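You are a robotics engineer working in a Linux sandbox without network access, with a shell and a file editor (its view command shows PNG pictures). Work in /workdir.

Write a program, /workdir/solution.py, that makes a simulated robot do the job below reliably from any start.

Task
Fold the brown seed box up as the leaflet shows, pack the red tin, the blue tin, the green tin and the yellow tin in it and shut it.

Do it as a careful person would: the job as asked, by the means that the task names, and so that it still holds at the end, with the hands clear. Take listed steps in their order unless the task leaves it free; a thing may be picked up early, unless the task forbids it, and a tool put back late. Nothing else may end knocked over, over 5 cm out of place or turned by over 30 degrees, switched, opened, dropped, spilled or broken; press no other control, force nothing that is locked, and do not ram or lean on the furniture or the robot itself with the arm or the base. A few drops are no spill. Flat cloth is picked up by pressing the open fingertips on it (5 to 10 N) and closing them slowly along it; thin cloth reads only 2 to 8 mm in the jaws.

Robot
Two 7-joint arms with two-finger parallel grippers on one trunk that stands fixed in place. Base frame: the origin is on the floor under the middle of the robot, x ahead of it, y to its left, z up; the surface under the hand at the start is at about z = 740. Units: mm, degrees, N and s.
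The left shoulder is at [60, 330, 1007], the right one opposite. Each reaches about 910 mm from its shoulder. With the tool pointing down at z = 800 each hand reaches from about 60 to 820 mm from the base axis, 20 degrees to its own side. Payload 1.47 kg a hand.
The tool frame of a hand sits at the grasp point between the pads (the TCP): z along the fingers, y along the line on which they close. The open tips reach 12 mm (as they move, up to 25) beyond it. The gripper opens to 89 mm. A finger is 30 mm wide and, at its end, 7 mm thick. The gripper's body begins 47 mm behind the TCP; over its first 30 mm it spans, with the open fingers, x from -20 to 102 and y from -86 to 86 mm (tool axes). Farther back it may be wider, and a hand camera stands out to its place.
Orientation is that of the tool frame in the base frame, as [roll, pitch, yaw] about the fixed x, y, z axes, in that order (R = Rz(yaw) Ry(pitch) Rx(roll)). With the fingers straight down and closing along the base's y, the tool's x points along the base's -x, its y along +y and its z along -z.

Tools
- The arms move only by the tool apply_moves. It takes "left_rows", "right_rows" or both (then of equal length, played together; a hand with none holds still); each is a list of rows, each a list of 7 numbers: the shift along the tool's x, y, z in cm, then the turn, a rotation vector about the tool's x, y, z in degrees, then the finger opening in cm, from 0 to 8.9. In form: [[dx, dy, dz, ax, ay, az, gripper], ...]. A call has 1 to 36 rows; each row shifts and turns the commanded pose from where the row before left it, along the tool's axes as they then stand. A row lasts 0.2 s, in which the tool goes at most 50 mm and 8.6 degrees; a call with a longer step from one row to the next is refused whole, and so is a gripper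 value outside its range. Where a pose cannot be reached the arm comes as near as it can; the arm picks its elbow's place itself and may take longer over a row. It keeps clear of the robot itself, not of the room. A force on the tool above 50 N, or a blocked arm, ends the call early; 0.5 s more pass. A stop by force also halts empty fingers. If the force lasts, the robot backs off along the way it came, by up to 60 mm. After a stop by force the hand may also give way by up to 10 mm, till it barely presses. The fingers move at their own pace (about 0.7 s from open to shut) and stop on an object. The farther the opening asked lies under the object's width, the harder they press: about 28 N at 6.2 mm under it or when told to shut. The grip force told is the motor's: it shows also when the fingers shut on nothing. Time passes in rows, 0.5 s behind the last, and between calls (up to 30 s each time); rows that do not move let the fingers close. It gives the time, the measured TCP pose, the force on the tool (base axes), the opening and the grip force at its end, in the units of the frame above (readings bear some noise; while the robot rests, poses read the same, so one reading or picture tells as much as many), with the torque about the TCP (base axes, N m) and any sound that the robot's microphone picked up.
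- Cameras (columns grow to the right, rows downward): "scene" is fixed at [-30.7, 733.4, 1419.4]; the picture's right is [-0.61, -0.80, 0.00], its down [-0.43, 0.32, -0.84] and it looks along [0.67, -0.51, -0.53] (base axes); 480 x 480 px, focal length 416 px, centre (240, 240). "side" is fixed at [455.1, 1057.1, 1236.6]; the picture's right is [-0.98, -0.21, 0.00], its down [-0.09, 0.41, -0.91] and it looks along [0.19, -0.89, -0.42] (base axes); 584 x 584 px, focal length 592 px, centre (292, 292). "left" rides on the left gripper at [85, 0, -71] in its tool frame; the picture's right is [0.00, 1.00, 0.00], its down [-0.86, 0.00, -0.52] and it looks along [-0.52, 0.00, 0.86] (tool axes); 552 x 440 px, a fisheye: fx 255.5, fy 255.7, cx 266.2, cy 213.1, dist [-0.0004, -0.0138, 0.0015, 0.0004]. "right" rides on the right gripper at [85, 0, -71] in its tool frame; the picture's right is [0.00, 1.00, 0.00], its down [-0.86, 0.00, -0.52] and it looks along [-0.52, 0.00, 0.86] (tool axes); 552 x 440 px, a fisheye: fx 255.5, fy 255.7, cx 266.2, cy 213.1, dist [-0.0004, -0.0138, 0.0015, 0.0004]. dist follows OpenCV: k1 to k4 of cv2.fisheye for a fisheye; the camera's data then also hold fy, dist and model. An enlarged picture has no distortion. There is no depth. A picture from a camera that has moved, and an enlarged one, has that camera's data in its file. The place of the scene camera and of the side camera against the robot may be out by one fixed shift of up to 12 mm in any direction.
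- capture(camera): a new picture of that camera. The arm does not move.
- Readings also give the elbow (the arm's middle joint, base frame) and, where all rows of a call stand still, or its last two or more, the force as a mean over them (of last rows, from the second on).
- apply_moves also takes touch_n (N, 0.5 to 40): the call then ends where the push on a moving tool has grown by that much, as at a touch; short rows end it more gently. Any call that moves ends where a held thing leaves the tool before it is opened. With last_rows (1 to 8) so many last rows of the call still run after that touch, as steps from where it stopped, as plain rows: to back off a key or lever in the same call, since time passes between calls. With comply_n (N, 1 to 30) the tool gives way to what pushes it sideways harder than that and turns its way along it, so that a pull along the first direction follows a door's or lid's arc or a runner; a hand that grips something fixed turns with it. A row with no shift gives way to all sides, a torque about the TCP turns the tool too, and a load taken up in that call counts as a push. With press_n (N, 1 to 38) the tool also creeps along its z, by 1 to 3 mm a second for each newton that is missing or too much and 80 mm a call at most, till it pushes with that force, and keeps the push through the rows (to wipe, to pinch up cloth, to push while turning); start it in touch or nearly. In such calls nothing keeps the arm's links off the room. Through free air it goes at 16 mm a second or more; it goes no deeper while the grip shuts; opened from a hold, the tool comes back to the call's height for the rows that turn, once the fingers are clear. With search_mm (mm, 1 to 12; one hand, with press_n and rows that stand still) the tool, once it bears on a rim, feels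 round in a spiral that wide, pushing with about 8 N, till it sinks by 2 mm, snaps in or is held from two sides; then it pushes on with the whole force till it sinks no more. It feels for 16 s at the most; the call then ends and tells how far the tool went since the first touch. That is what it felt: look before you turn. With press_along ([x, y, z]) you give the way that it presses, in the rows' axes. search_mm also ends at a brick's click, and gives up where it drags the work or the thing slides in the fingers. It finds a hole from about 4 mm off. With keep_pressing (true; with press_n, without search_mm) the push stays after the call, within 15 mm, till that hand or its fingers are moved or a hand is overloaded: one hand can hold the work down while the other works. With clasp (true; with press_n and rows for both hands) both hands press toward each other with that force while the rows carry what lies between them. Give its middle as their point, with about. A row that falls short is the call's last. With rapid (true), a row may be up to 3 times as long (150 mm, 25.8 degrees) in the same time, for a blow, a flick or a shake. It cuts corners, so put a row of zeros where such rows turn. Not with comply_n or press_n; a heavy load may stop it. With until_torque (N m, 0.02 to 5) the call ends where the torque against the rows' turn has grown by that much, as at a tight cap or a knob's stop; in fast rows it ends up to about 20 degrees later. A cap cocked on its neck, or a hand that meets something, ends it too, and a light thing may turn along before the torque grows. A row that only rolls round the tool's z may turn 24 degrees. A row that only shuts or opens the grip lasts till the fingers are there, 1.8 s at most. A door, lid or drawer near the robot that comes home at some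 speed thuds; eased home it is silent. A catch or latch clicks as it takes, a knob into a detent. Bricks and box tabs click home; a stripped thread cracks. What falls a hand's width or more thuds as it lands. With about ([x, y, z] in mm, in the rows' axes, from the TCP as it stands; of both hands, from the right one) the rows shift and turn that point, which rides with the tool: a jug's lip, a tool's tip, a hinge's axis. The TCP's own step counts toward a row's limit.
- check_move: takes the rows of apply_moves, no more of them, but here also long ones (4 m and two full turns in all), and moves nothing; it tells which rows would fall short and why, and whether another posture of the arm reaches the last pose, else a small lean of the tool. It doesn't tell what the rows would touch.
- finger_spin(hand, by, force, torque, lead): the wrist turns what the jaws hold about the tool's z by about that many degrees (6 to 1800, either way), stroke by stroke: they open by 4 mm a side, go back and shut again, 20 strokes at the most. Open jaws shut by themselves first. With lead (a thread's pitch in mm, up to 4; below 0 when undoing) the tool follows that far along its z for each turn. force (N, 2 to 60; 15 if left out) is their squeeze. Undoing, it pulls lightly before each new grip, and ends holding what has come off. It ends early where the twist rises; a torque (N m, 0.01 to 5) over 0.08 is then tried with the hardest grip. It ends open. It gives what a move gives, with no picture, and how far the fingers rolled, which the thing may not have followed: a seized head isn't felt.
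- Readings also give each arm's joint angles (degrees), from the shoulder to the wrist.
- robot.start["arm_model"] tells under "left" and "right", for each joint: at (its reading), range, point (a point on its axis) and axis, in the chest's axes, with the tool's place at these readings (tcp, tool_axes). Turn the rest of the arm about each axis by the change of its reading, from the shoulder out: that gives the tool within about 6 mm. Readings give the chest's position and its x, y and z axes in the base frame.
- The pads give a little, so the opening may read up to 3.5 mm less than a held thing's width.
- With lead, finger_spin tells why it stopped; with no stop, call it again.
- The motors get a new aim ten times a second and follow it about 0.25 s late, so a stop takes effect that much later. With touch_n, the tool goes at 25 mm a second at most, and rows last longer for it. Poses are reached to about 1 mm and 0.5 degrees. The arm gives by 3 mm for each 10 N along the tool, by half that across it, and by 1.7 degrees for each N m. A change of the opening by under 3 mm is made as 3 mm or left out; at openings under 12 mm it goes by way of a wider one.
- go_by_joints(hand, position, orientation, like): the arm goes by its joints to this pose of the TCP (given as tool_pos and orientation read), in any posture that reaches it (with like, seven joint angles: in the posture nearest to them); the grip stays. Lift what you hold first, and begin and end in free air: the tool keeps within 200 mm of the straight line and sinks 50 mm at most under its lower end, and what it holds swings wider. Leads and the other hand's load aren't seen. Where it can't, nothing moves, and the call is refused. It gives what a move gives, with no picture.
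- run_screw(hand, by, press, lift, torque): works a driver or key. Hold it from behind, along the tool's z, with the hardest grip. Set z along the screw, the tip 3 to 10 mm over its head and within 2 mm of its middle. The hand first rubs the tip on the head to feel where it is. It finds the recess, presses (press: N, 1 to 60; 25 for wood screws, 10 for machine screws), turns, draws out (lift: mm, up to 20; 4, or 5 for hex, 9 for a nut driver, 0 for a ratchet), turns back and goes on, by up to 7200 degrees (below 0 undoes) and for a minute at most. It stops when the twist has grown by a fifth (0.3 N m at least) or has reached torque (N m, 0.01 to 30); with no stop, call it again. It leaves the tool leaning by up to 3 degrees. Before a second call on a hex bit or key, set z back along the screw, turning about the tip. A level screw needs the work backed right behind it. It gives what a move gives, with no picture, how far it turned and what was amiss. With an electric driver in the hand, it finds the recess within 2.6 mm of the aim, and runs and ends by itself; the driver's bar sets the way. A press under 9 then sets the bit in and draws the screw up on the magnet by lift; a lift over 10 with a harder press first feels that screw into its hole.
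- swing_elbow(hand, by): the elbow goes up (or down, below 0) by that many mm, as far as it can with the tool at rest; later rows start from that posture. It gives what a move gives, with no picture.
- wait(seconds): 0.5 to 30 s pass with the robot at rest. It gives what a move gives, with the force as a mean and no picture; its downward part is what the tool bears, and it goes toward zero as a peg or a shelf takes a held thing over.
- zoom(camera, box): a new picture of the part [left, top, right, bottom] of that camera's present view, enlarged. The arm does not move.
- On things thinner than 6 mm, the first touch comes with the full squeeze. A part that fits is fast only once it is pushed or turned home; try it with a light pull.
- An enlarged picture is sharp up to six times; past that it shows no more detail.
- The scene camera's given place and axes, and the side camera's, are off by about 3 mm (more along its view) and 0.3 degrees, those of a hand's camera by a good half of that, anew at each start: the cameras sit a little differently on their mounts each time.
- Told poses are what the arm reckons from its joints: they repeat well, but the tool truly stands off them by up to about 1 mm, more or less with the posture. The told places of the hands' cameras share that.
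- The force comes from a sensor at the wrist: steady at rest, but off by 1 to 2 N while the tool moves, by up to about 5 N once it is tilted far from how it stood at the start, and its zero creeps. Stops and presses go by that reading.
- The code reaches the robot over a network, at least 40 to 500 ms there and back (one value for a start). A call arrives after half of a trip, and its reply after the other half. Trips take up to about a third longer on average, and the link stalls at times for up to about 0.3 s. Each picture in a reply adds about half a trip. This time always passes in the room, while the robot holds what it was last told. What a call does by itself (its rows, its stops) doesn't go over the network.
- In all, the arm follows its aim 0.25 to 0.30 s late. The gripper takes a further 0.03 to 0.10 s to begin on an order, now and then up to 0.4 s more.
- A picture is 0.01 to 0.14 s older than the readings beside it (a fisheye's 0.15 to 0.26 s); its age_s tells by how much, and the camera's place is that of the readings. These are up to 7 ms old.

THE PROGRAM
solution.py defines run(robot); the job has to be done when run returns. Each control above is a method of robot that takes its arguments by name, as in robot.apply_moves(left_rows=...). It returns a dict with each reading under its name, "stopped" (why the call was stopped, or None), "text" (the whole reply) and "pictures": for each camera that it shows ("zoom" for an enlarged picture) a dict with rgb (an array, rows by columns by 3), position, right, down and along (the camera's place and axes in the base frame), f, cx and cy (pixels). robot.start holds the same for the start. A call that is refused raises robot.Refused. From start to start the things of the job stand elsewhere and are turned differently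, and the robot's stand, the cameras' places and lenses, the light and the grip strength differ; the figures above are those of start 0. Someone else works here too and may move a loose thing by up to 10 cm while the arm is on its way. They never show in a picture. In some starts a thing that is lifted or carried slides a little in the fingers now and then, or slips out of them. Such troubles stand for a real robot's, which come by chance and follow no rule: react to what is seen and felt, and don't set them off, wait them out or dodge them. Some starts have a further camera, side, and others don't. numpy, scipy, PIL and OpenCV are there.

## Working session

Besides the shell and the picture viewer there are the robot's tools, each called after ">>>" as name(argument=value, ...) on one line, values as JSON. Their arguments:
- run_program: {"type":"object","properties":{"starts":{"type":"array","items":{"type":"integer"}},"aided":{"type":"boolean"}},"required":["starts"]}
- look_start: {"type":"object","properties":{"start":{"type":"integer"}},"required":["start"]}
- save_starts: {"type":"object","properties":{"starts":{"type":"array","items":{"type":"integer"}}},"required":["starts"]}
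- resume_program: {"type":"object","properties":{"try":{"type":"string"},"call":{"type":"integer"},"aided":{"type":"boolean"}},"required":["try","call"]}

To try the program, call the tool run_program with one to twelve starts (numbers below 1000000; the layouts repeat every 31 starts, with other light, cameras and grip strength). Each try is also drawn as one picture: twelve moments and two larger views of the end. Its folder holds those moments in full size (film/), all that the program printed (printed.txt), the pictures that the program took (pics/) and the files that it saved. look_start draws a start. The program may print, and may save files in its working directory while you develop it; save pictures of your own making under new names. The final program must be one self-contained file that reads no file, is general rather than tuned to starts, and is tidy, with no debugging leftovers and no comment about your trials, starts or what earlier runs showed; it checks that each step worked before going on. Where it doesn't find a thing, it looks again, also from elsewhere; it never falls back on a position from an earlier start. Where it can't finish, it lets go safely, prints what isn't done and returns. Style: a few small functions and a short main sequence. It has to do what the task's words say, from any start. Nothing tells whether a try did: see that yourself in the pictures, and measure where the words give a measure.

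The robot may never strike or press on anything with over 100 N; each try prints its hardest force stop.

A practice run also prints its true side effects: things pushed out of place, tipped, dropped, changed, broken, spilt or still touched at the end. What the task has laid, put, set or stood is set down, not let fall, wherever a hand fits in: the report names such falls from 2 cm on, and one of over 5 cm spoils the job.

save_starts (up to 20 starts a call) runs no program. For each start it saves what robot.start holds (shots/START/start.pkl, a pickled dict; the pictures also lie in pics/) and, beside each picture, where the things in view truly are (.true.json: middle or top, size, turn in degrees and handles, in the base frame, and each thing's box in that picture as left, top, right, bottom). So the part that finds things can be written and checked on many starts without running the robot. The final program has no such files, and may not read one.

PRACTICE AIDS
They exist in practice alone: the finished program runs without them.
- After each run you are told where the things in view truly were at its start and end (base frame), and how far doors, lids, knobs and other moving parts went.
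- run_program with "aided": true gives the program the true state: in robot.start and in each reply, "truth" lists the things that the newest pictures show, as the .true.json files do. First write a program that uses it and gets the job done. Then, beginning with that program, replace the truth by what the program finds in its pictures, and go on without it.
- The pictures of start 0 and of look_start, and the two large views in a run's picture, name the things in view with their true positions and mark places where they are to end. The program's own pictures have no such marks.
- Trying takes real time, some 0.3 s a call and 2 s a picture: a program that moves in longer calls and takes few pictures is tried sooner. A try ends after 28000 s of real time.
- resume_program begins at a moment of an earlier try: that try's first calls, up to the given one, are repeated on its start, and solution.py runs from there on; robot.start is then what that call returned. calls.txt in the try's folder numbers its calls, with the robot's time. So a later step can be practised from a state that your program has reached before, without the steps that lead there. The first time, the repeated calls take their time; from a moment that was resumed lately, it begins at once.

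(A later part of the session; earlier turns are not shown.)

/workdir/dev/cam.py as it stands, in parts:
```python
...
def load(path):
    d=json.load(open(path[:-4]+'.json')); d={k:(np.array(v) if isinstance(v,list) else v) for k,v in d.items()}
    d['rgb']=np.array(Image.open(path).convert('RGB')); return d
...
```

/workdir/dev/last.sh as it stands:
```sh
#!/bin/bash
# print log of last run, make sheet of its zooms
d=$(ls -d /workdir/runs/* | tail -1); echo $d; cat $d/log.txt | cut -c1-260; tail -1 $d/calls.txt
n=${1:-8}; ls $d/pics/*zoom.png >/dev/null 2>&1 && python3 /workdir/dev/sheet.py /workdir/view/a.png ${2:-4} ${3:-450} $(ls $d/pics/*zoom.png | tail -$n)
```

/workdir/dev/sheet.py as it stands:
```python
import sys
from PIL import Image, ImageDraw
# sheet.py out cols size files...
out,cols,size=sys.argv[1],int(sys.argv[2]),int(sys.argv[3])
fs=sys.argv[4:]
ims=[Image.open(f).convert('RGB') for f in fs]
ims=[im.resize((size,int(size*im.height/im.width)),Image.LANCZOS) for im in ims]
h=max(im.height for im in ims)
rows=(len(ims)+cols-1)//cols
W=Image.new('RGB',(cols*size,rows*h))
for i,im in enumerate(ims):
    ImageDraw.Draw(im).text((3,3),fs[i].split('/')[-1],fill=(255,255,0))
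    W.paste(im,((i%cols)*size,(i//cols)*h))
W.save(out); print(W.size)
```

>>> run_program(starts=[18], aided=true)

```text
start 18: the program crashed; ended at 49 s after 24 calls; force stops 0; side effects: swap box is still touched; picture: runs/017_start18/film.png
truly, at the start (base frame, mm): brown seed box middle [543.0, 171.0, 741.0], turned -94.0 degrees; tin middle [543.0, -95.0, 758.0], turned -81.0 degrees; brown seed box inside top [545.0, 171.0, 743.0], turned -94.0 degrees; tin middle [573.0, -174.0, 758.0], turned -72.0 degrees; tin middle [622.0, -66.0, 758.0], turned -63.0 degrees; tin middle [651.0, -144.0, 758.0], turned -54.0 degrees; tin board middle [597.0, -120.0, 745.0], turned -69.0 degrees; brown seed box wall top middle [420.0, 180.0, 741.0], turned to -0.0 degrees (shut 90.0, open 0.0); brown seed box front wall middle [445.0, 179.0, 741.0], turned to -0.0 degrees (shut 90.0, open 0.0); brown seed box inner wall middle [396.0, 182.0, 741.0], turned to 0.0 degrees (shut 90.0, open 0.0); brown seed box left front ear middle [451.0, 281.0, 741.0], turned to -0.0 degrees (shut 90.0, open 0.0); brown seed box right front ear middle [435.0, 76.0, 741.0], turned to -0.0 degrees (shut 90.0, open 0.0); brown seed box left side middle [551.0, 274.0, 741.0], turned to 0.0 degrees (shut 90.0, open 0.0); brown seed box right side middle [535.0, 68.0, 741.0], turned to 0.0 degrees (shut 90.0, open 0.0); brown seed box back wall middle [641.0, 163.0, 741.0], turned to -0.0 degrees (shut 90.0, open 0.0); brown seed box left back ear middle [648.0, 266.0, 741.0], turned to 0.0 degrees (shut 90.0, open 0.0)
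truly, at the end (base frame, mm): brown seed box middle [376.0, 181.0, 741.0], turned -90.0 degrees; tin middle [543.0, -95.0, 758.0], turned -81.0 degrees; brown seed box inside top [378.0, 181.0, 743.0], turned -90.0 degrees; tin middle [573.0, -174.0, 758.0], turned -72.0 degrees; tin middle [622.0, -66.0, 758.0], turned -63.0 degrees; tin middle [651.0, -144.0, 758.0], turned -54.0 degrees; brown seed box left front ear middle [276.0, 269.0, 762.0], turned to 0.0 degrees (shut 90.0, open 0.0); brown seed box right side middle [377.0, 78.0, 742.0], turned to 0.0 degrees (shut 90.0, open 0.0); brown seed box back wall middle [474.0, 181.0, 741.0], turned to 0.0 degrees (shut 90.0, open 0.0); brown seed box left side middle [376.0, 270.0, 762.0], turned to 71.2 degrees (shut 90.0, open 0.0); brown seed box front wall middle [278.0, 181.0, 741.0], turned to -0.1 degrees (shut 90.0, open 0.0); brown seed box right back ear middle [474.0, 79.0, 742.0], turned to 0.0 degrees (shut 90.0, open 0.0); brown seed box wall top middle [253.0, 181.0, 741.0], turned to 0.0 degrees (shut 90.0, open 0.0); brown seed box inner wall middle [229.0, 181.0, 741.0], turned to -0.0 degrees (shut 90.0, open 0.0); brown seed box left back ear middle [474.0, 270.0, 762.0], turned to 0.0 degrees (shut 90.0, open 0.0); brown seed box right front ear middle [276.0, 78.0, 742.0], turned to 0.0 degrees (shut 90.0, open 0.0)
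truly, parts that move: brown seed box wall top turns from 90 (shut) to 0 (open) degrees: -0 at the start, -0 to -0 on the way, 0 at the end; brown seed box front wall turns from 90 (shut) to 0 (open) degrees: -0 at the start, -0.1 to -0 on the way, -0.1 at the end; brown seed box inner wall turns from 90 (shut) to 0 (open) degrees: 0 at the start, 0 to 0 on the way, -0 at the end; brown seed box left front ear turns from 90 (shut) to 0 (open) degrees: -0 at the start, -0 to -0 on the way, 0 at the end; brown seed box right front ear turns from 90 (shut) to 0 (open) degrees: -0 at the start, -0 to -0 on the way, 0 at the end; brown seed box left side turns from 90 (shut) to 0 (open) degrees: 0 at the start, 0 to 133.8 on the way, 71.2 at the end; brown seed box right side turns from 90 (shut) to 0 (open) degrees: 0 at the start, 0 to 0 on the way, 0 at the end; brown seed box back wall turns from 90 (shut) to 0 (open) degrees: -0 at the start, -0 to -0 on the way, 0 at the end
Traceback (most recent call last):
  File "solution.py", line 163, in run
    ear(g,'left',-1,-1,170); snap(g)
    ~~~^^^^^^^^^^^^^^^^^^^^
  File "solution.py", line 141, in ear
    g.move({h:P(t)},step=8)
    ~~~~~~^^^^^^^^^^^^^^^^^
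  File "solution.py", line 69, in move
    if d>15 or a>6: print(s.last['text']); raise RuntimeError(f'short {h} {d} {a}')
                                           ^^^^^^^^^^^^^^^^^^^^^^^^^^^^^^^^^^^^^^^^
RuntimeError: short left 16.407684103766 0.10000000000000832
```

```bash
cd /workdir && dev/last.sh
```

```text
/workdir/runs/017_start18
gap 171.23667831396403 4.000000000000012
drag t=12 l:p[472.  281.9 767.3] e[ 3.  -0.1  5.1] F[3.1 1.1 6.8] w0.0 r:p[472.5  78.2 767.3] e[3.5 0.2 5.1] F[2.9 0.1 7.4] w0.0 box[394, 186, 742],-95,0
gap 20.8806130178211 5.000000000000018
drag t=20 l:p[466.5 282.1 767.3] e[ 3.3 -0.4  5.1] F[ 2.5 -0.4  5.7] w0.0 r:p[470.6  78.4 766.9] e[ 3.8 -0.1  4.7] F[ 3.  -1.5  7.8] w0.0 box[375, 180, 742],-90,0
gap 2.0 0.0
hold t=32 r:p[18.9 10.9 30.3] e[0. 0. 0.] F[ 6.  -6.6 21.4] w0.0 box[374, 181, 741],-90,0
side t=42 l:p[-84.  -57.4  40.8] e[-1.2  0.6  2.8] F[-1.6 -0.2  3.8] w0.0 box[376, 181, 741],-90,0 LS=134
free t=44 l:p[-129.4  -58.7   41.4] e[-1.1 -0.7  0.9] F[ 0.1 -0.1 -0.5] w0.0 box[376, 181, 741],-90,0 LS=71
time: 48.6
left_tool_pos: [257.0, 297.8, 784.3]
left_orientation: [180.0, 20.0, 89.9]
left_wrist_force: [-0.3, -0.2, -0.2]
left_torque: [0.01, -0.04, 0.02]
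left_width: 0.0
left_gripper_force: 22.8
left_joint angles: [1.7, -32.1, -10.7, 181.1, 24.8, 35.7, 61.7]
left_elbow: [-52.0, 343.1, 1283.0]
left hand out of reach, approached as far as the arm can: row 2 (row 2: the arm would meet the robot's body; short by 7.0 mm and 0.0 degrees)
right_tool_pos: [386.7, 161.7, 770.4]
right_orientation: [-179.9, 20.3, -90.3]
right_wrist_force: [-4.0, -3.8, 21.4]
right_still pressing with: 22
right_torque: [-0.23, 0.14, 0.0]
right_width: 0.0
right_gripper_force: 22.0
right_joint angles: [104.7, 52.1, -59.1, 109.1, 81.8, 50.6, 92.2]
right_elbow: [41.0, -79.0, 1166.1]
left joints allow a turn about the tool's z of: [230.0, 0.0]
chest position: [-0.0, -0.1, 1007.0]
chest axes: [[1.0, 0.0, 0.0004], [0.0, 1.0, 0.0002], [-0.0004, -0.0002, 1.0]]
24 48.6 s apply_moves
(1800, 450)
```

```bash
cd /workdir; ls; cat dev/lib0.py dev/st1.py dev/e1.py dev/last.sh
```

```text
dev
pics
runs
shots
solution.py
start0
view
import numpy as np, pickle, time
from scipy.spatial.transform import Rotation as Rot
HANDS=('left','right')
def unit(v):
    v=np.asarray(v,float); return v/np.linalg.norm(v)
def frame(p=(0,0,0),R=None):
    T=np.eye(4); T[:3,3]=p
    if R is not None: T[:3,:3]=R
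    return T
def turn(axis,deg,about=(0,0,0)):
    R=Rot.from_rotvec(unit(axis)*np.radians(deg)).as_matrix(); a=np.asarray(about,float)
    return frame(a-R@a,R)
def aim(z,x):
    z=unit(z); y=unit(np.cross(z,x)); return np.column_stack([np.cross(y,z),y,z])
def at(p,R,tool=(0,0,0)):
    return frame(np.asarray(p,float)-R@np.asarray(tool,float),R)
def blend(A,B,s):
    rv=Rot.from_matrix(A[:3,:3].T@B[:3,:3]).as_rotvec()
    return frame(A[:3,3]+(B[:3,3]-A[:3,3])*s,A[:3,:3]@Rot.from_rotvec(rv*s).as_matrix())
def gap(A,B):
    return np.linalg.norm(A[:3,3]-B[:3,3]),np.degrees(Rot.from_matrix(A[:3,:3].T@B[:3,:3]).magnitude())
NEUTRAL={'left':-30,'right':40}
DOWN=np.diag([1.,-1,-1])
def join(h,swing,twist):
    return Rot.from_rotvec(swing).as_matrix()@turn([0,0,1],twist+NEUTRAL[h])[:3,:3]@DOWN
def split(h,T):
    z=T[:3,2]; ax=np.cross([0,0,-1],z); n=np.linalg.norm(ax)
    swing=ax/max(n,1e-9)*np.arctan2(n,-z[2])
    x=Rot.from_rotvec(-swing).apply(T[:3,0])
    return swing,(np.degrees(np.arctan2(x[1],x[0]))-NEUTRAL[h]+180)%360-180
SHORT={'front wall':'FW','wall top':'WT','inner wall':'IW','left front ear':'LFE','right front ear':'RFE','left back ear':'LBE','right back ear':'RBE','left side':'LS','right side':'RS','back wall':'BW','lid':'LID','lid flap':'FL','left lid wing':'LW','right lid wing':'RW'}
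class Rig:
    def __init__(s,robot):
        s.robot=robot; s.last=robot.start; s.B=np.eye(4)
        s.cmd={h:s.pose(h) for h in HANDS}; s.grip={h:min(89,s.last[h+'_width']) for h in HANDS}
    def pose(s,h):
        return frame(s.last[h+'_tool_pos'],Rot.from_euler('xyz',s.last[h+'_orientation'],degrees=True).as_matrix())
    def force(s,h): return np.array(s.last[h+'_wrist_force'])
    def move(s,paths,step=40,spin=8,**opt):
        paths={h:[(w if isinstance(w,tuple) else (w,None)) for w in (p if isinstance(p,list) else [p])] for h,p in paths.items()}
        n=max(len(p) for p in paths.values()); seq={h:[] for h in paths}; cur={h:(s.cmd[h],s.grip[h]) for h in paths}
        for i in range(n):
            nxt={}
            for h,p in paths.items():
                T,g=p[min(i,len(p)-1)]; nxt[h]=(cur[h][0] if T is None else T,cur[h][1] if g is None else g)
            k=max(1,*[int(np.ceil(max(d/step,a/spin)-1e-6)) for d,a in (gap(cur[h][0],nxt[h][0]) for h in paths)])
            for h in paths: seq[h]+=[(blend(cur[h][0],nxt[h][0],(j+1)/k),nxt[h][1]) for j in range(k)]
            cur=nxt
        N=len(next(iter(seq.values())))
        for a in range(0,N,36):
            args={}
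            for h in paths:
                rows=[]
                for T,g in seq[h][a:a+36]:
                    D=np.linalg.inv(s.cmd[h])@T
                    rows.append([*map(float,D[:3,3]/10),*map(float,Rot.from_matrix(D[:3,:3]).as_rotvec(degrees=True)),float(g)/10])
                    s.cmd[h],s.grip[h]=T,g
                args[h+'_rows']=rows
            s.last=s.robot.apply_moves(**args,**opt)
            if s.last['stopped'] or 'press_n' in opt or 'comply_n' in opt:
                for h in paths: s.cmd[h]=s.pose(h)
            if s.last['stopped'] and 'as was asked' not in s.last['stopped']: raise RuntimeError(s.last['stopped'])
            if s.last['stopped']: return s.last['stopped']
            extra=s.last['text'].split('chest axes')[1].split('\n')[1:]
            extra=[e for e in extra if 'stops so far' not in e]
            if extra: print('   >>',extra)
            for h in paths:
                d,a=gap(s.cmd[h],s.pose(h))
                if d>15 or a>6: print(s.last['text']); raise RuntimeError(f'short {h} {d} {a}')
    def travel(s,goals,**kw):
        paths={}
        for h,w in goals.items():
            T,g=w if isinstance(w,tuple) else (w,None)
            (s0,t0),(s1,t1)=split(h,s.cmd[h]),split(h,T)
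            paths[h]=[(frame(s.cmd[h][:3,3]*(1-u)+T[:3,3]*u,join(h,s0+(s1-s0)*u,t0+(t1-t0)*u)),g) for u in np.linspace(0,1,5)[1:]]
        return s.move(paths,**kw)
    def say(s,tag,hands=HANDS):
        o=f"{tag} t={s.last['time']:.0f}"
        for h in hands:
            P=np.linalg.inv(s.B)@s.pose(h); C=np.linalg.inv(s.B)@s.cmd[h]
            o+=f" {h[0]}:p{P[:3,3].round(1)} e{(P[:3,3]-C[:3,3]).round(1)} F{(s.B[:3,:3].T@s.force(h)).round(1)} w{s.last[h+'_width']}"
        if s.last['stopped']: o+=' STOP '+str(s.last['stopped'])[:70]
        print(o,tr(s.last))
def tr(r):
    o=[]
    for t in r.get('truth',[]):
        if t['name']=='brown seed box': o.append(f"box{[int(v) for v in t['centre']]},{t['yaw']:.0f},{t['tilt']}")
        elif 'now' in t and abs(t['now'])>0.5: o.append(f"{SHORT[t['name'][15:]]}={t['now']:.0f}")
    return ' '.join(o)
def true_box(r):
    t=[t for t in r['truth'] if t['name']=='brown seed box'][0]
    return frame([t['centre'][0],t['centre'][1],740])@turn([0,0,1],t['yaw'])
np.set_printoptions(suppress=True,linewidth=200)
def project(pic,P):
    d=np.asarray(P,float)-pic['position']
    x,y,z=d@pic['right'],d@pic['down'],d@pic['along']
    if pic.get('model')=='fisheye':
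        r=np.hypot(x,y)+1e-9; th=np.arctan2(r,z); k=pic['dist']
        s=th*(1+k[0]*th**2+k[1]*th**4+k[2]*th**6+k[3]*th**8)/r
    else: s=1/np.maximum(z,1e-6)
    return np.stack([pic['cx']+pic['f']*x*s-0.5,pic['cy']+pic.get('fy',pic['f'])*y*s-0.5],-1)
def ang(r,n): return ([t['now'] for t in r['truth'] if t['name']=='brown seed box '+n]+[None])[0]
TIP=24.2
def lean(d,deg):
    """hand leaning toward horizontal direction d, camera on that side"""
    d=unit([d[0],d[1],0]); return aim(-d*np.sin(np.radians(deg))-[0,0,np.cos(np.radians(deg))],d)
def along(g,h,v): return [float(a) for a in g.cmd[h][:3,:3].T@unit(v)]
def hold(g,h,p,R,pt=(15,0,TIP),f=22,w=0):
    B=g.B
    g.travel({h:(B@at([p[0],p[1],70],R,pt),w)})
    g.move({h:B@at([p[0],p[1],9],R,pt)},step=25)
    g.move({h:B@at([p[0],p[1],1],R,pt)},step=4)
    g.move({h:[None]*6},press_n=f,press_along=along(g,h,[0,0,-1]),keep_pressing=True); g.say('hold',[h])
    g.B=true_box(g.last)
def up(g,h,d=70): g.move({h:frame([0,0,d])@g.cmd[h]},step=25)
def snap(g,cam='side',p=(0,0,30),r=170):
    pic=CAMS[cam]; P=(g.B@[*p,1])[:3]; u,v=project(pic,P); half=r*pic['f']/((P-pic['position'])@pic['along']); n=pic['cx']*2
    u=np.clip(u,half,n-half); v=np.clip(v,half,n-half)
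    r=g.robot.zoom(camera=cam,box=[int(u-half),int(v-half),int(u+half),int(v+half)]); g.last['truth']=r['truth']
def side(g,h,sx):
    B=g.B; R=lean([sx,0],25); pt=[-15,0,TIP]
    def P(th,back=0,y=-58):
        a=np.radians(th); u=np.array([sx*np.cos(a),0,np.sin(a)]); n=np.array([sx*np.sin(a),0,-np.cos(a)])
        p=np.array([sx*81.5,y,1.5])+n*(1.5+back)+(u*40.7+10*R[:,2] if th<65 else u*30.7)
        return B@at(p,R,pt)
    out=B@frame([sx*14,0,0])@np.linalg.inv(B)@P(0)
    g.travel({h:(frame([0,0,80])@out,0)})
    g.move({h:out},step=25)
    g.move({h:[P(t) for t in np.arange(0,141,7)]+[None]*5}); g.say('side',[h])
    g.move({h:[P(t) for t in np.arange(130,59,-14)]+[P(66,10)]}); g.say('free',[h])
def ear(g,h,sx,sy,top):
    B=g.B; R=lean([sx,0],20); r=36 if sy<0 else 33
    def P(ph,back=0,z=20):
        a=np.radians(ph); u=np.array([-sx*np.sin(a),sy*np.cos(a),0]); n=np.array([sx*np.cos(a),sy*np.sin(a),0])
        off=np.interp(ph,[70,110],[14,-22])
        hx=np.interp(ph,[60,130],[83,90])
        return B@at(np.array([sx*(hx+off),sy*(73.2+7),z])+u*r+n*(1.5+back),R,[0,0,TIP])
    g.travel({h:P(0,16,65)})
    g.move({h:P(0,16)},step=25)
    for t in range(10,top+1,10):
        g.move({h:P(t)},step=8)
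        if t%30==0 or t>130: g.say(f'ear{t}',[h])
    g.move({h:[None]*4+[P(top-20),P(top-40),P(top-40,0,65)]},step=15); g.say('free',[h])
def run(robot):
    global CAMS; CAMS=robot.start['pictures']
    import sys; sys.stdout=open('log.txt','w',buffering=1)
    g=Rig(robot); goal=frame([372,180,740])@turn([0,0,1],-90)
    R0=aim([0,0,-1],[1,0,0]); tip=[0,0,TIP]
    for i in range(3):
        B=true_box(g.last); d,a=gap(B,goal); print('gap',d,a)
        if d<5 and a<3: break
        P={'left':(B@[-102,97,0,1])[:3],'right':(B@[102,97,0,1])[:3]}
        g.travel({h:(at(P[h]+[0,0,40],R0,tip),0) for h in HANDS})
        g.move({h:at(P[h]+[0,0,6],R0,tip) for h in HANDS},step=15)
        g.move({h:at(P[h]+[0,0,-2],R0,tip) for h in HANDS},step=3)
        g.move({h:[blend(B,goal,u)@np.linalg.inv(B)@g.cmd[h] for u in np.linspace(0,1.0 if d>60 else 1.2,7)] for h in HANDS},step=15); g.say('drag')
        g.move({h:frame([0,0,30])@g.cmd[h] for h in HANDS})
    g.B=true_box(g.last)
    g.travel({'left':g.B@at([-150,-50,80],lean([-1,0],25),tip),'right':g.B@at([100,0,80],lean([1,0],20),tip)})
    snap(g)
    hold(g,'right',[25,10],lean([1,0],20))
    side(g,'left',-1); snap(g)
    ear(g,'left',-1,-1,170); snap(g)
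    ear(g,'left',-1,1,160); snap(g)
#!/bin/bash
# print log of last run, make sheet of its zooms
d=$(ls -d /workdir/runs/* | tail -1); echo $d; cat $d/log.txt | cut -c1-260; tail -1 $d/calls.txt
n=${1:-8}; ls $d/pics/*zoom.png >/dev/null 2>&1 && python3 /workdir/dev/sheet.py /workdir/view/a.png ${2:-4} ${3:-450} $(ls $d/pics/*zoom.png | tail -$n)
```

```bash
cd /workdir; ls dev view runs runs/017* runs/017*/pics; cat runs/017*/log.txt | cut -c1-250; cat runs/017*/calls.txt | cut -c1-120; nproc; free -g
```

```text
dev:
cam.py
e1.py
last.sh
layouts.py
lib0.py
parts.py
sheet.py
st1.py
summ.py

runs:
003_start0
004_start0
005_start3
006_start3
007_start3
008_start3
009_start3
010_start3
011_start3
012_start3
013_start3
014_start3
015_start3
016_start18
017_start18

runs/017_start18:
calls.txt
film
film.png
log.txt
pics
printed.txt
solution.py

runs/017_start18/pics:
000_left.json
000_left.png
000_right.json
000_right.png
000_scene.json
000_scene.png
000_side.json
000_side.png
016_zoom.json
016_zoom.png
027_zoom.json
027_zoom.png

view:
a.png
all_left_0.png
all_left_1.png
all_left_2.png
all_right_0.png
all_right_1.png
all_right_2.png
all_scene_0.png
all_scene_1.png
all_scene_2.png
b.png
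gap 171.23667831396403 4.000000000000012
drag t=12 l:p[472.  281.9 767.3] e[ 3.  -0.1  5.1] F[3.1 1.1 6.8] w0.0 r:p[472.5  78.2 767.3] e[3.5 0.2 5.1] F[2.9 0.1 7.4] w0.0 box[394, 186, 742],-95,0
gap 20.8806130178211 5.000000000000018
drag t=20 l:p[466.5 282.1 767.3] e[ 3.3 -0.4  5.1] F[ 2.5 -0.4  5.7] w0.0 r:p[470.6  78.4 766.9] e[ 3.8 -0.1  4.7] F[ 3.  -1.5  7.8] w0.0 box[375, 180, 742],-90,0
gap 2.0 0.0
hold t=32 r:p[18.9 10.9 30.3] e[0. 0. 0.] F[ 6.  -6.6 21.4] w0.0 box[374, 181, 741],-90,0
side t=42 l:p[-84.  -57.4  40.8] e[-1.2  0.6  2.8] F[-1.6 -0.2  3.8] w0.0 box[376, 181, 741],-90,0 LS=134
free t=44 l:p[-129.4  -58.7   41.4] e[-1.1 -0.7  0.9] F[ 0.1 -0.1 -0.5] w0.0 box[376, 181, 741],-90,0 LS=71
time: 48.6
left_tool_pos: [257.0, 297.8, 784.3]
left_orientation: [180.0, 20.0, 89.9]
left_wrist_force: [-0.3, -0.2, -0.2]
left_torque: [0.01, -0.04, 0.02]
left_width: 0.0
left_gripper_force: 22.8
left_joint angles: [1.7, -32.1, -10.7, 181.1, 24.8, 35.7, 61.7]
left_elbow: [-52.0, 343.1, 1283.0]
left hand out of reach, approached as far as the arm can: row 2 (row 2: the arm would meet the robot's body; short by 7.0 mm and 0.0 degrees)
right_tool_pos: [386.7, 161.7, 770.4]
right_orientation: [-179.9, 20.3, -90.3]
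right_wrist_force: [-4.0, -3.8, 21.4]
right_still pressing with: 22
right_torque: [-0.23, 0.14, 0.0]
right_width: 0.0
right_gripper_force: 22.0
right_joint angles: [104.7, 52.1, -59.1, 109.1, 81.8, 50.6, 92.2]
right_elbow: [41.0, -79.0, 1166.1]
left joints allow a turn about the tool's z of: [230.0, 0.0]
chest position: [-0.0, -0.1, 1007.0]
chest axes: [[1.0, 0.0, 0.0004], [0.0, 1.0, 0.0002], [-0.0004, -0.0002, 1.0]]
1 5.5 s apply_moves
2 7.0 s apply_moves
3 8.4 s apply_moves
4 11.9 s apply_moves
5 13.2 s apply_moves
6 14.8 s apply_moves
7 16.3 s apply_moves
8 17.7 s apply_moves
9 20.0 s apply_moves
10 21.2 s apply_moves
11 25.2 s apply_moves
12 25.6 s zoom
13 27.4 s apply_moves
14 28.9 s apply_moves
15 30.1 s apply_moves
16 32.2 s apply_moves
17 33.8 s apply_moves
18 35.5 s apply_moves
19 41.6 s apply_moves
20 43.8 s apply_moves
21 44.1 s zoom
22 46.1 s apply_moves
23 47.3 s apply_moves
24 48.6 s apply_moves
2
               total        used        free      shared  buff/cache   available
Mem:               3           0           3           0           0           3
Swap:              0           0           0
```

View /workdir/start0/pics/000_scene.png

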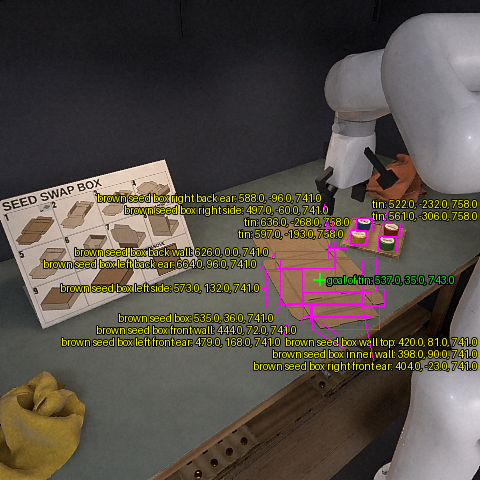

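```bash
cd /workdir; ls runs/003*/pics runs/004*/pics; python3 dev/sheet.py view/a.png 3 480 runs/017*/pics/016_zoom.png runs/017*/pics/027_zoom.png $(ls runs/003*/pics/*zoom.png | head -4); python3 -c "
import pickle
s=pickle.load(open('shots/18/start.pkl','rb'))
print(s.keys()); 
import pprint; pprint.pprint(s['arm_model'],width=200)"
```

```text
runs/003_start0/pics:
000_left.json
000_left.png
000_right.json
000_right.png
000_scene.json
000_scene.png
000_side.json
000_side.png
001_zoom.json
001_zoom.png
002_zoom.json
002_zoom.png
003_zoom.json
003_zoom.png
004_zoom.json
004_zoom.png
005_zoom.json
005_zoom.png
006_zoom.json
006_zoom.png
007_zoom.json
007_zoom.png
008_zoom.json
008_zoom.png

runs/004_start0/pics:
000_left.json
000_left.png
000_right.json
000_right.png
000_scene.json
000_scene.png
000_side.json
000_side.png
002_zoom.json
002_zoom.png
004_zoom.json
004_zoom.png
007_zoom.json
007_zoom.png
008_left.json
008_left.png
025_scene.json
025_scene.png
(1440, 960)
dict_keys(['stopped', 'text', 'time', 'left_tool_pos', 'left_orientation', 'left_wrist_force', 'left_torque', 'left_width', 'left_gripper_force', 'left_joint angles', 'left_elbow', 'right_tool_pos', 'right_orientation', 'right_wrist_force', 'right_torque', 'right_width', 'right_gripper_force', 'right_joint angles', 'right_elbow', 'chest position', 'chest axes', 'pictures', 'arm_model'])
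{'left': {'at': [38.66, -17.47, -14.3, 116.58, -4.32, 80.43, -154.28],
          'axis': [[0.0, 0.0, -1.0], [0.6247, 0.7809, 0.0], [0.2344, -0.1875, -0.9539], [0.4213, 0.9039, -0.0742], [-0.8884, 0.4278, 0.1667], [0.4339, 0.901, 0.0], [0.0003, -0.0002, 1.0]],
          'point': [[60.0, 330.0, 0.0], [60.0, 330.0, 0.0], [-8.7, 385.0, 279.5], [37.3, 364.8, 294.8], [355.7, 217.9, 313.9], [355.7, 217.9, 313.9], [424.1, 185.0, 216.8]],
          'range': [[-175.0, 175.0], [-116.0, 118.0], [-175.0, 175.0], [-3.0, 181.0], [-175.0, 175.0], [-95.0, 178.0], [-175.0, 175.0]],
          'slides': [False, False, False, False, False, False, False],
          'tcp': [424.1, 185.0, 67.0],
          'tool_axes': [[-1.0, -0.0001, 0.0003], [-0.0001, 1.0, 0.0002], [-0.0003, 0.0002, -1.0]]},
 'right': {'at': [82.3, -25.18, -50.94, 124.74, -20.16, 72.9, -139.83],
           'axis': [[0.0, 0.0, 1.0], [-0.991, 0.134, 0.0], [-0.057, -0.4216, 0.905], [-0.5303, 0.7808, 0.3303], [0.7276, 0.6191, -0.2955], [-0.6478, 0.7618, 0.0012], [-0.0019, 0.0, -1.0]],
           'point': [[60.0, -330.0, 0.0], [60.0, -330.0, 0.0], [43.3, -453.5, 265.2], [87.7, -429.3, 279.2], [370.6, -223.7, 247.5], [370.6, -223.7, 247.5], [428.3, -174.5, 150.4]],
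           'range': [[-175.0, 175.0], [-116.0, 118.0], [-175.0, 175.0], [-3.0, 181.0], [-175.0, 175.0], [-95.0, 178.0], [-175.0, 175.0]],
           'slides': [False, False, False, False, False, False, False],
           'tcp': [428.1, -174.5, 0.6],
           'tool_axes': [[-1.0, -0.0036, 0.0019], [-0.0036, 1.0, 0.0], [-0.0019, 0.0, -1.0]]}}
```

View /workdir/view/a.png

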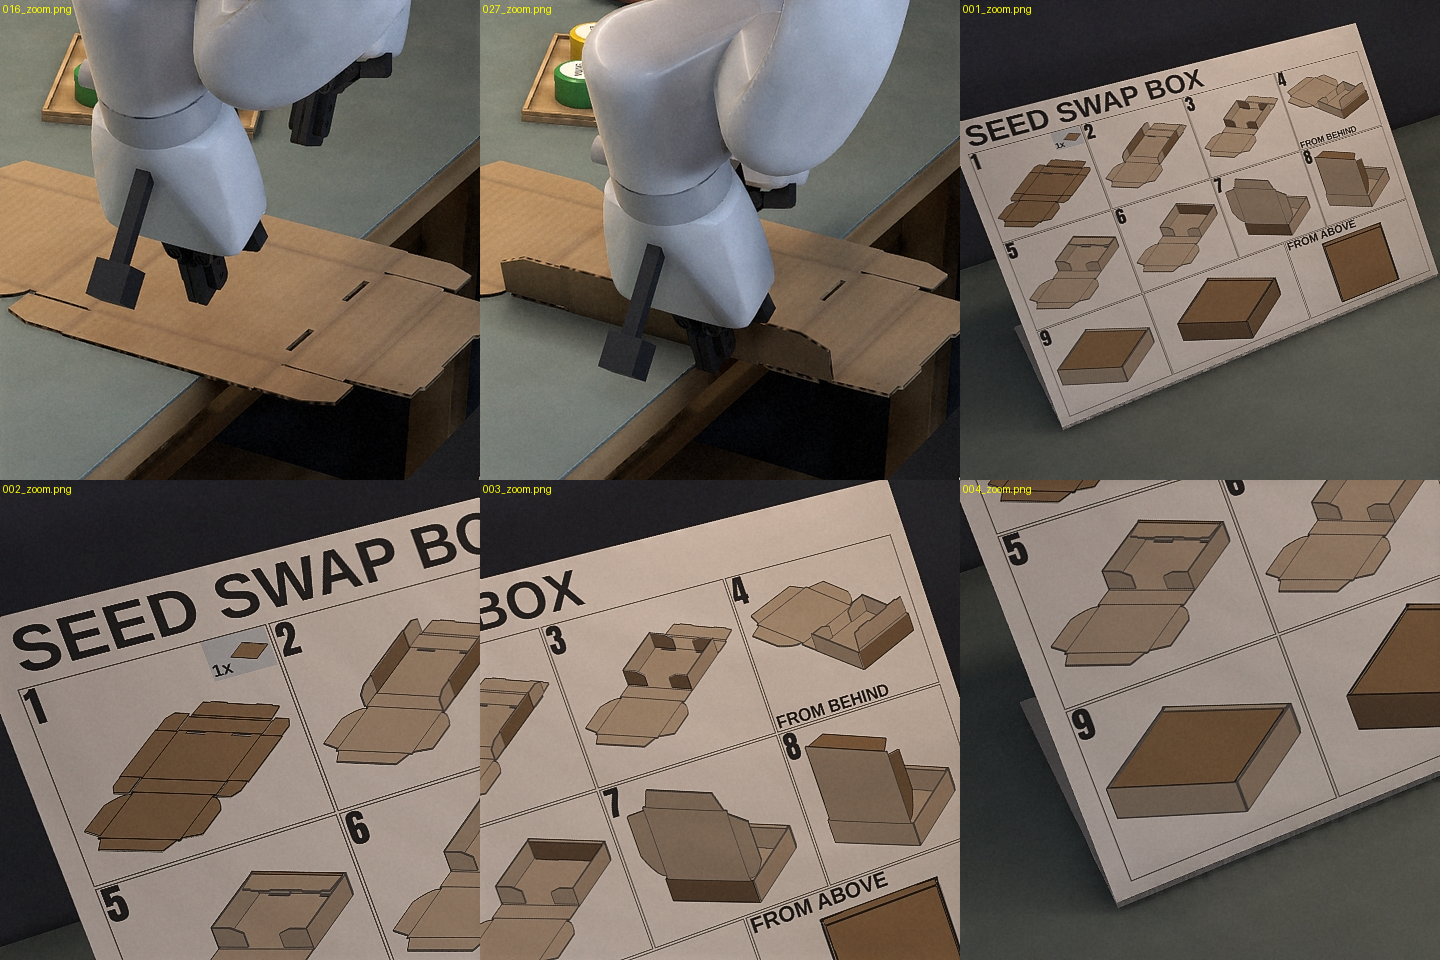

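```bash
cd /workdir; cat dev/layouts.py dev/cam.py; python3 dev/layouts.py | tail -35; ls -la view
```

```text
import sys,pickle; sys.path.insert(0,'dev')
from cam import *; from lib0 import frame,turn
# picture: right = -y, up = +x
T=frame([0,0,740])@turn([0,0,1],-90)
ims=[]
for s in range(31):
    st=pickle.load(open(f'shots/{s}/start.pkl','rb'))
    im=grid(ortho(st['pictures']['left'],T,(-700,400),(250,950),3),(-700,400),(250,950),3,100)
    cv2.putText(im,str(s),(320,220),0,0.8,(255,255,255),2); ims.append(im)
ims+=[ims[0]*0]*4
Image.fromarray(np.vstack([np.hstack(ims[i*5:i*5+5]) for i in range(7)])).save('view/a.png')
for s in range(31):
    for c in ['scene','left','right','side']:
        t=[x for x in json.load(open(f'shots/{s}/pics/000_{c}.true.json'))['things'] if x['name']=='leaflet']
        if t: print(s,t[0]); break
import numpy as np, json, cv2
from PIL import Image
def load(path):
    d=json.load(open(path[:-4]+'.json')); d={k:(np.array(v) if isinstance(v,list) else v) for k,v in d.items()}
    d['rgb']=np.array(Image.open(path).convert('RGB')); return d
def project(pic,P):
    d=np.asarray(P,float)-pic['position']
    x,y,z=d@pic['right'],d@pic['down'],d@pic['along']
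    if pic.get('model')=='fisheye':
        r=np.hypot(x,y)+1e-9; th=np.arctan2(r,z); k=pic['dist']
        s=th*(1+k[0]*th**2+k[1]*th**4+k[2]*th**6+k[3]*th**8)/r
    else: s=1/np.maximum(z,1e-6)
    return np.stack([pic['cx']+pic['f']*x*s-0.5,pic['cy']+pic.get('fy',pic['f'])*y*s-0.5],-1)
def ortho(pic,T,xr,yr,res):
    X,Y=np.meshgrid(np.arange(xr[0],xr[1],res),np.arange(yr[1],yr[0],-res))
    P=T[:3,3]+X[...,None]*T[:3,0]+Y[...,None]*T[:3,1]
    uv=project(pic,P).astype(np.float32)
    return cv2.remap(pic['rgb'],uv[...,0],uv[...,1],cv2.INTER_CUBIC)
def grid(im,xr,yr,res,step=20):
    im=im.copy(); o=im.copy()
    for x in range(int(np.ceil(xr[0]/step))*step,int(xr[1]),step):
        u=int(round((x-xr[0])/res)); cv2.line(o,(u,0),(u,im.shape[0]),(0,255,255),1); cv2.putText(im,str(x),(u+2,12),0,0.4,(255,255,0));cv2.putText(o,str(x),(u+2,12),0,0.4,(255,255,0))
    for y in range(int(np.ceil(yr[0]/step))*step,int(yr[1]),step):
        v=int(round((yr[1]-y)/res)); cv2.line(o,(0,v),(im.shape[1],v),(0,255,255),1); cv2.putText(im,str(y),(2,v-2),0,0.4,(255,255,0));cv2.putText(o,str(y),(2,v-2),0,0.4,(255,255,0))
    return cv2.addWeighted(im,0.75,o,0.25,0)
total 25544
drwxr-xr-x 2 agent agent    4096 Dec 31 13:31 .
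drwxr-xr-x 8 agent agent    4096 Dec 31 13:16 ..
-rw-r--r-- 1 agent agent 3554972 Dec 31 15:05 a.png
-rw-r--r-- 1 agent agent 2737718 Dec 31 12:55 all_left_0.png
-rw-r--r-- 1 agent agent 2708650 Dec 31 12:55 all_left_1.png
-rw-r--r-- 1 agent agent 1562759 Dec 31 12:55 all_left_2.png
-rw-r--r-- 1 agent agent 2690417 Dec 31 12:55 all_right_0.png
-rw-r--r-- 1 agent agent 2723541 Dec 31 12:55 all_right_1.png
-rw-r--r-- 1 agent agent 1622141 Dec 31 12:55 all_right_2.png
-rw-r--r-- 1 agent agent 2872404 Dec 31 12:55 all_scene_0.png
-rw-r--r-- 1 agent agent 2909800 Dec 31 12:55 all_scene_1.png
-rw-r--r-- 1 agent agent 1815808 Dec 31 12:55 all_scene_2.png
-rw-r--r-- 1 agent agent  925729 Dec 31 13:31 b.png
```

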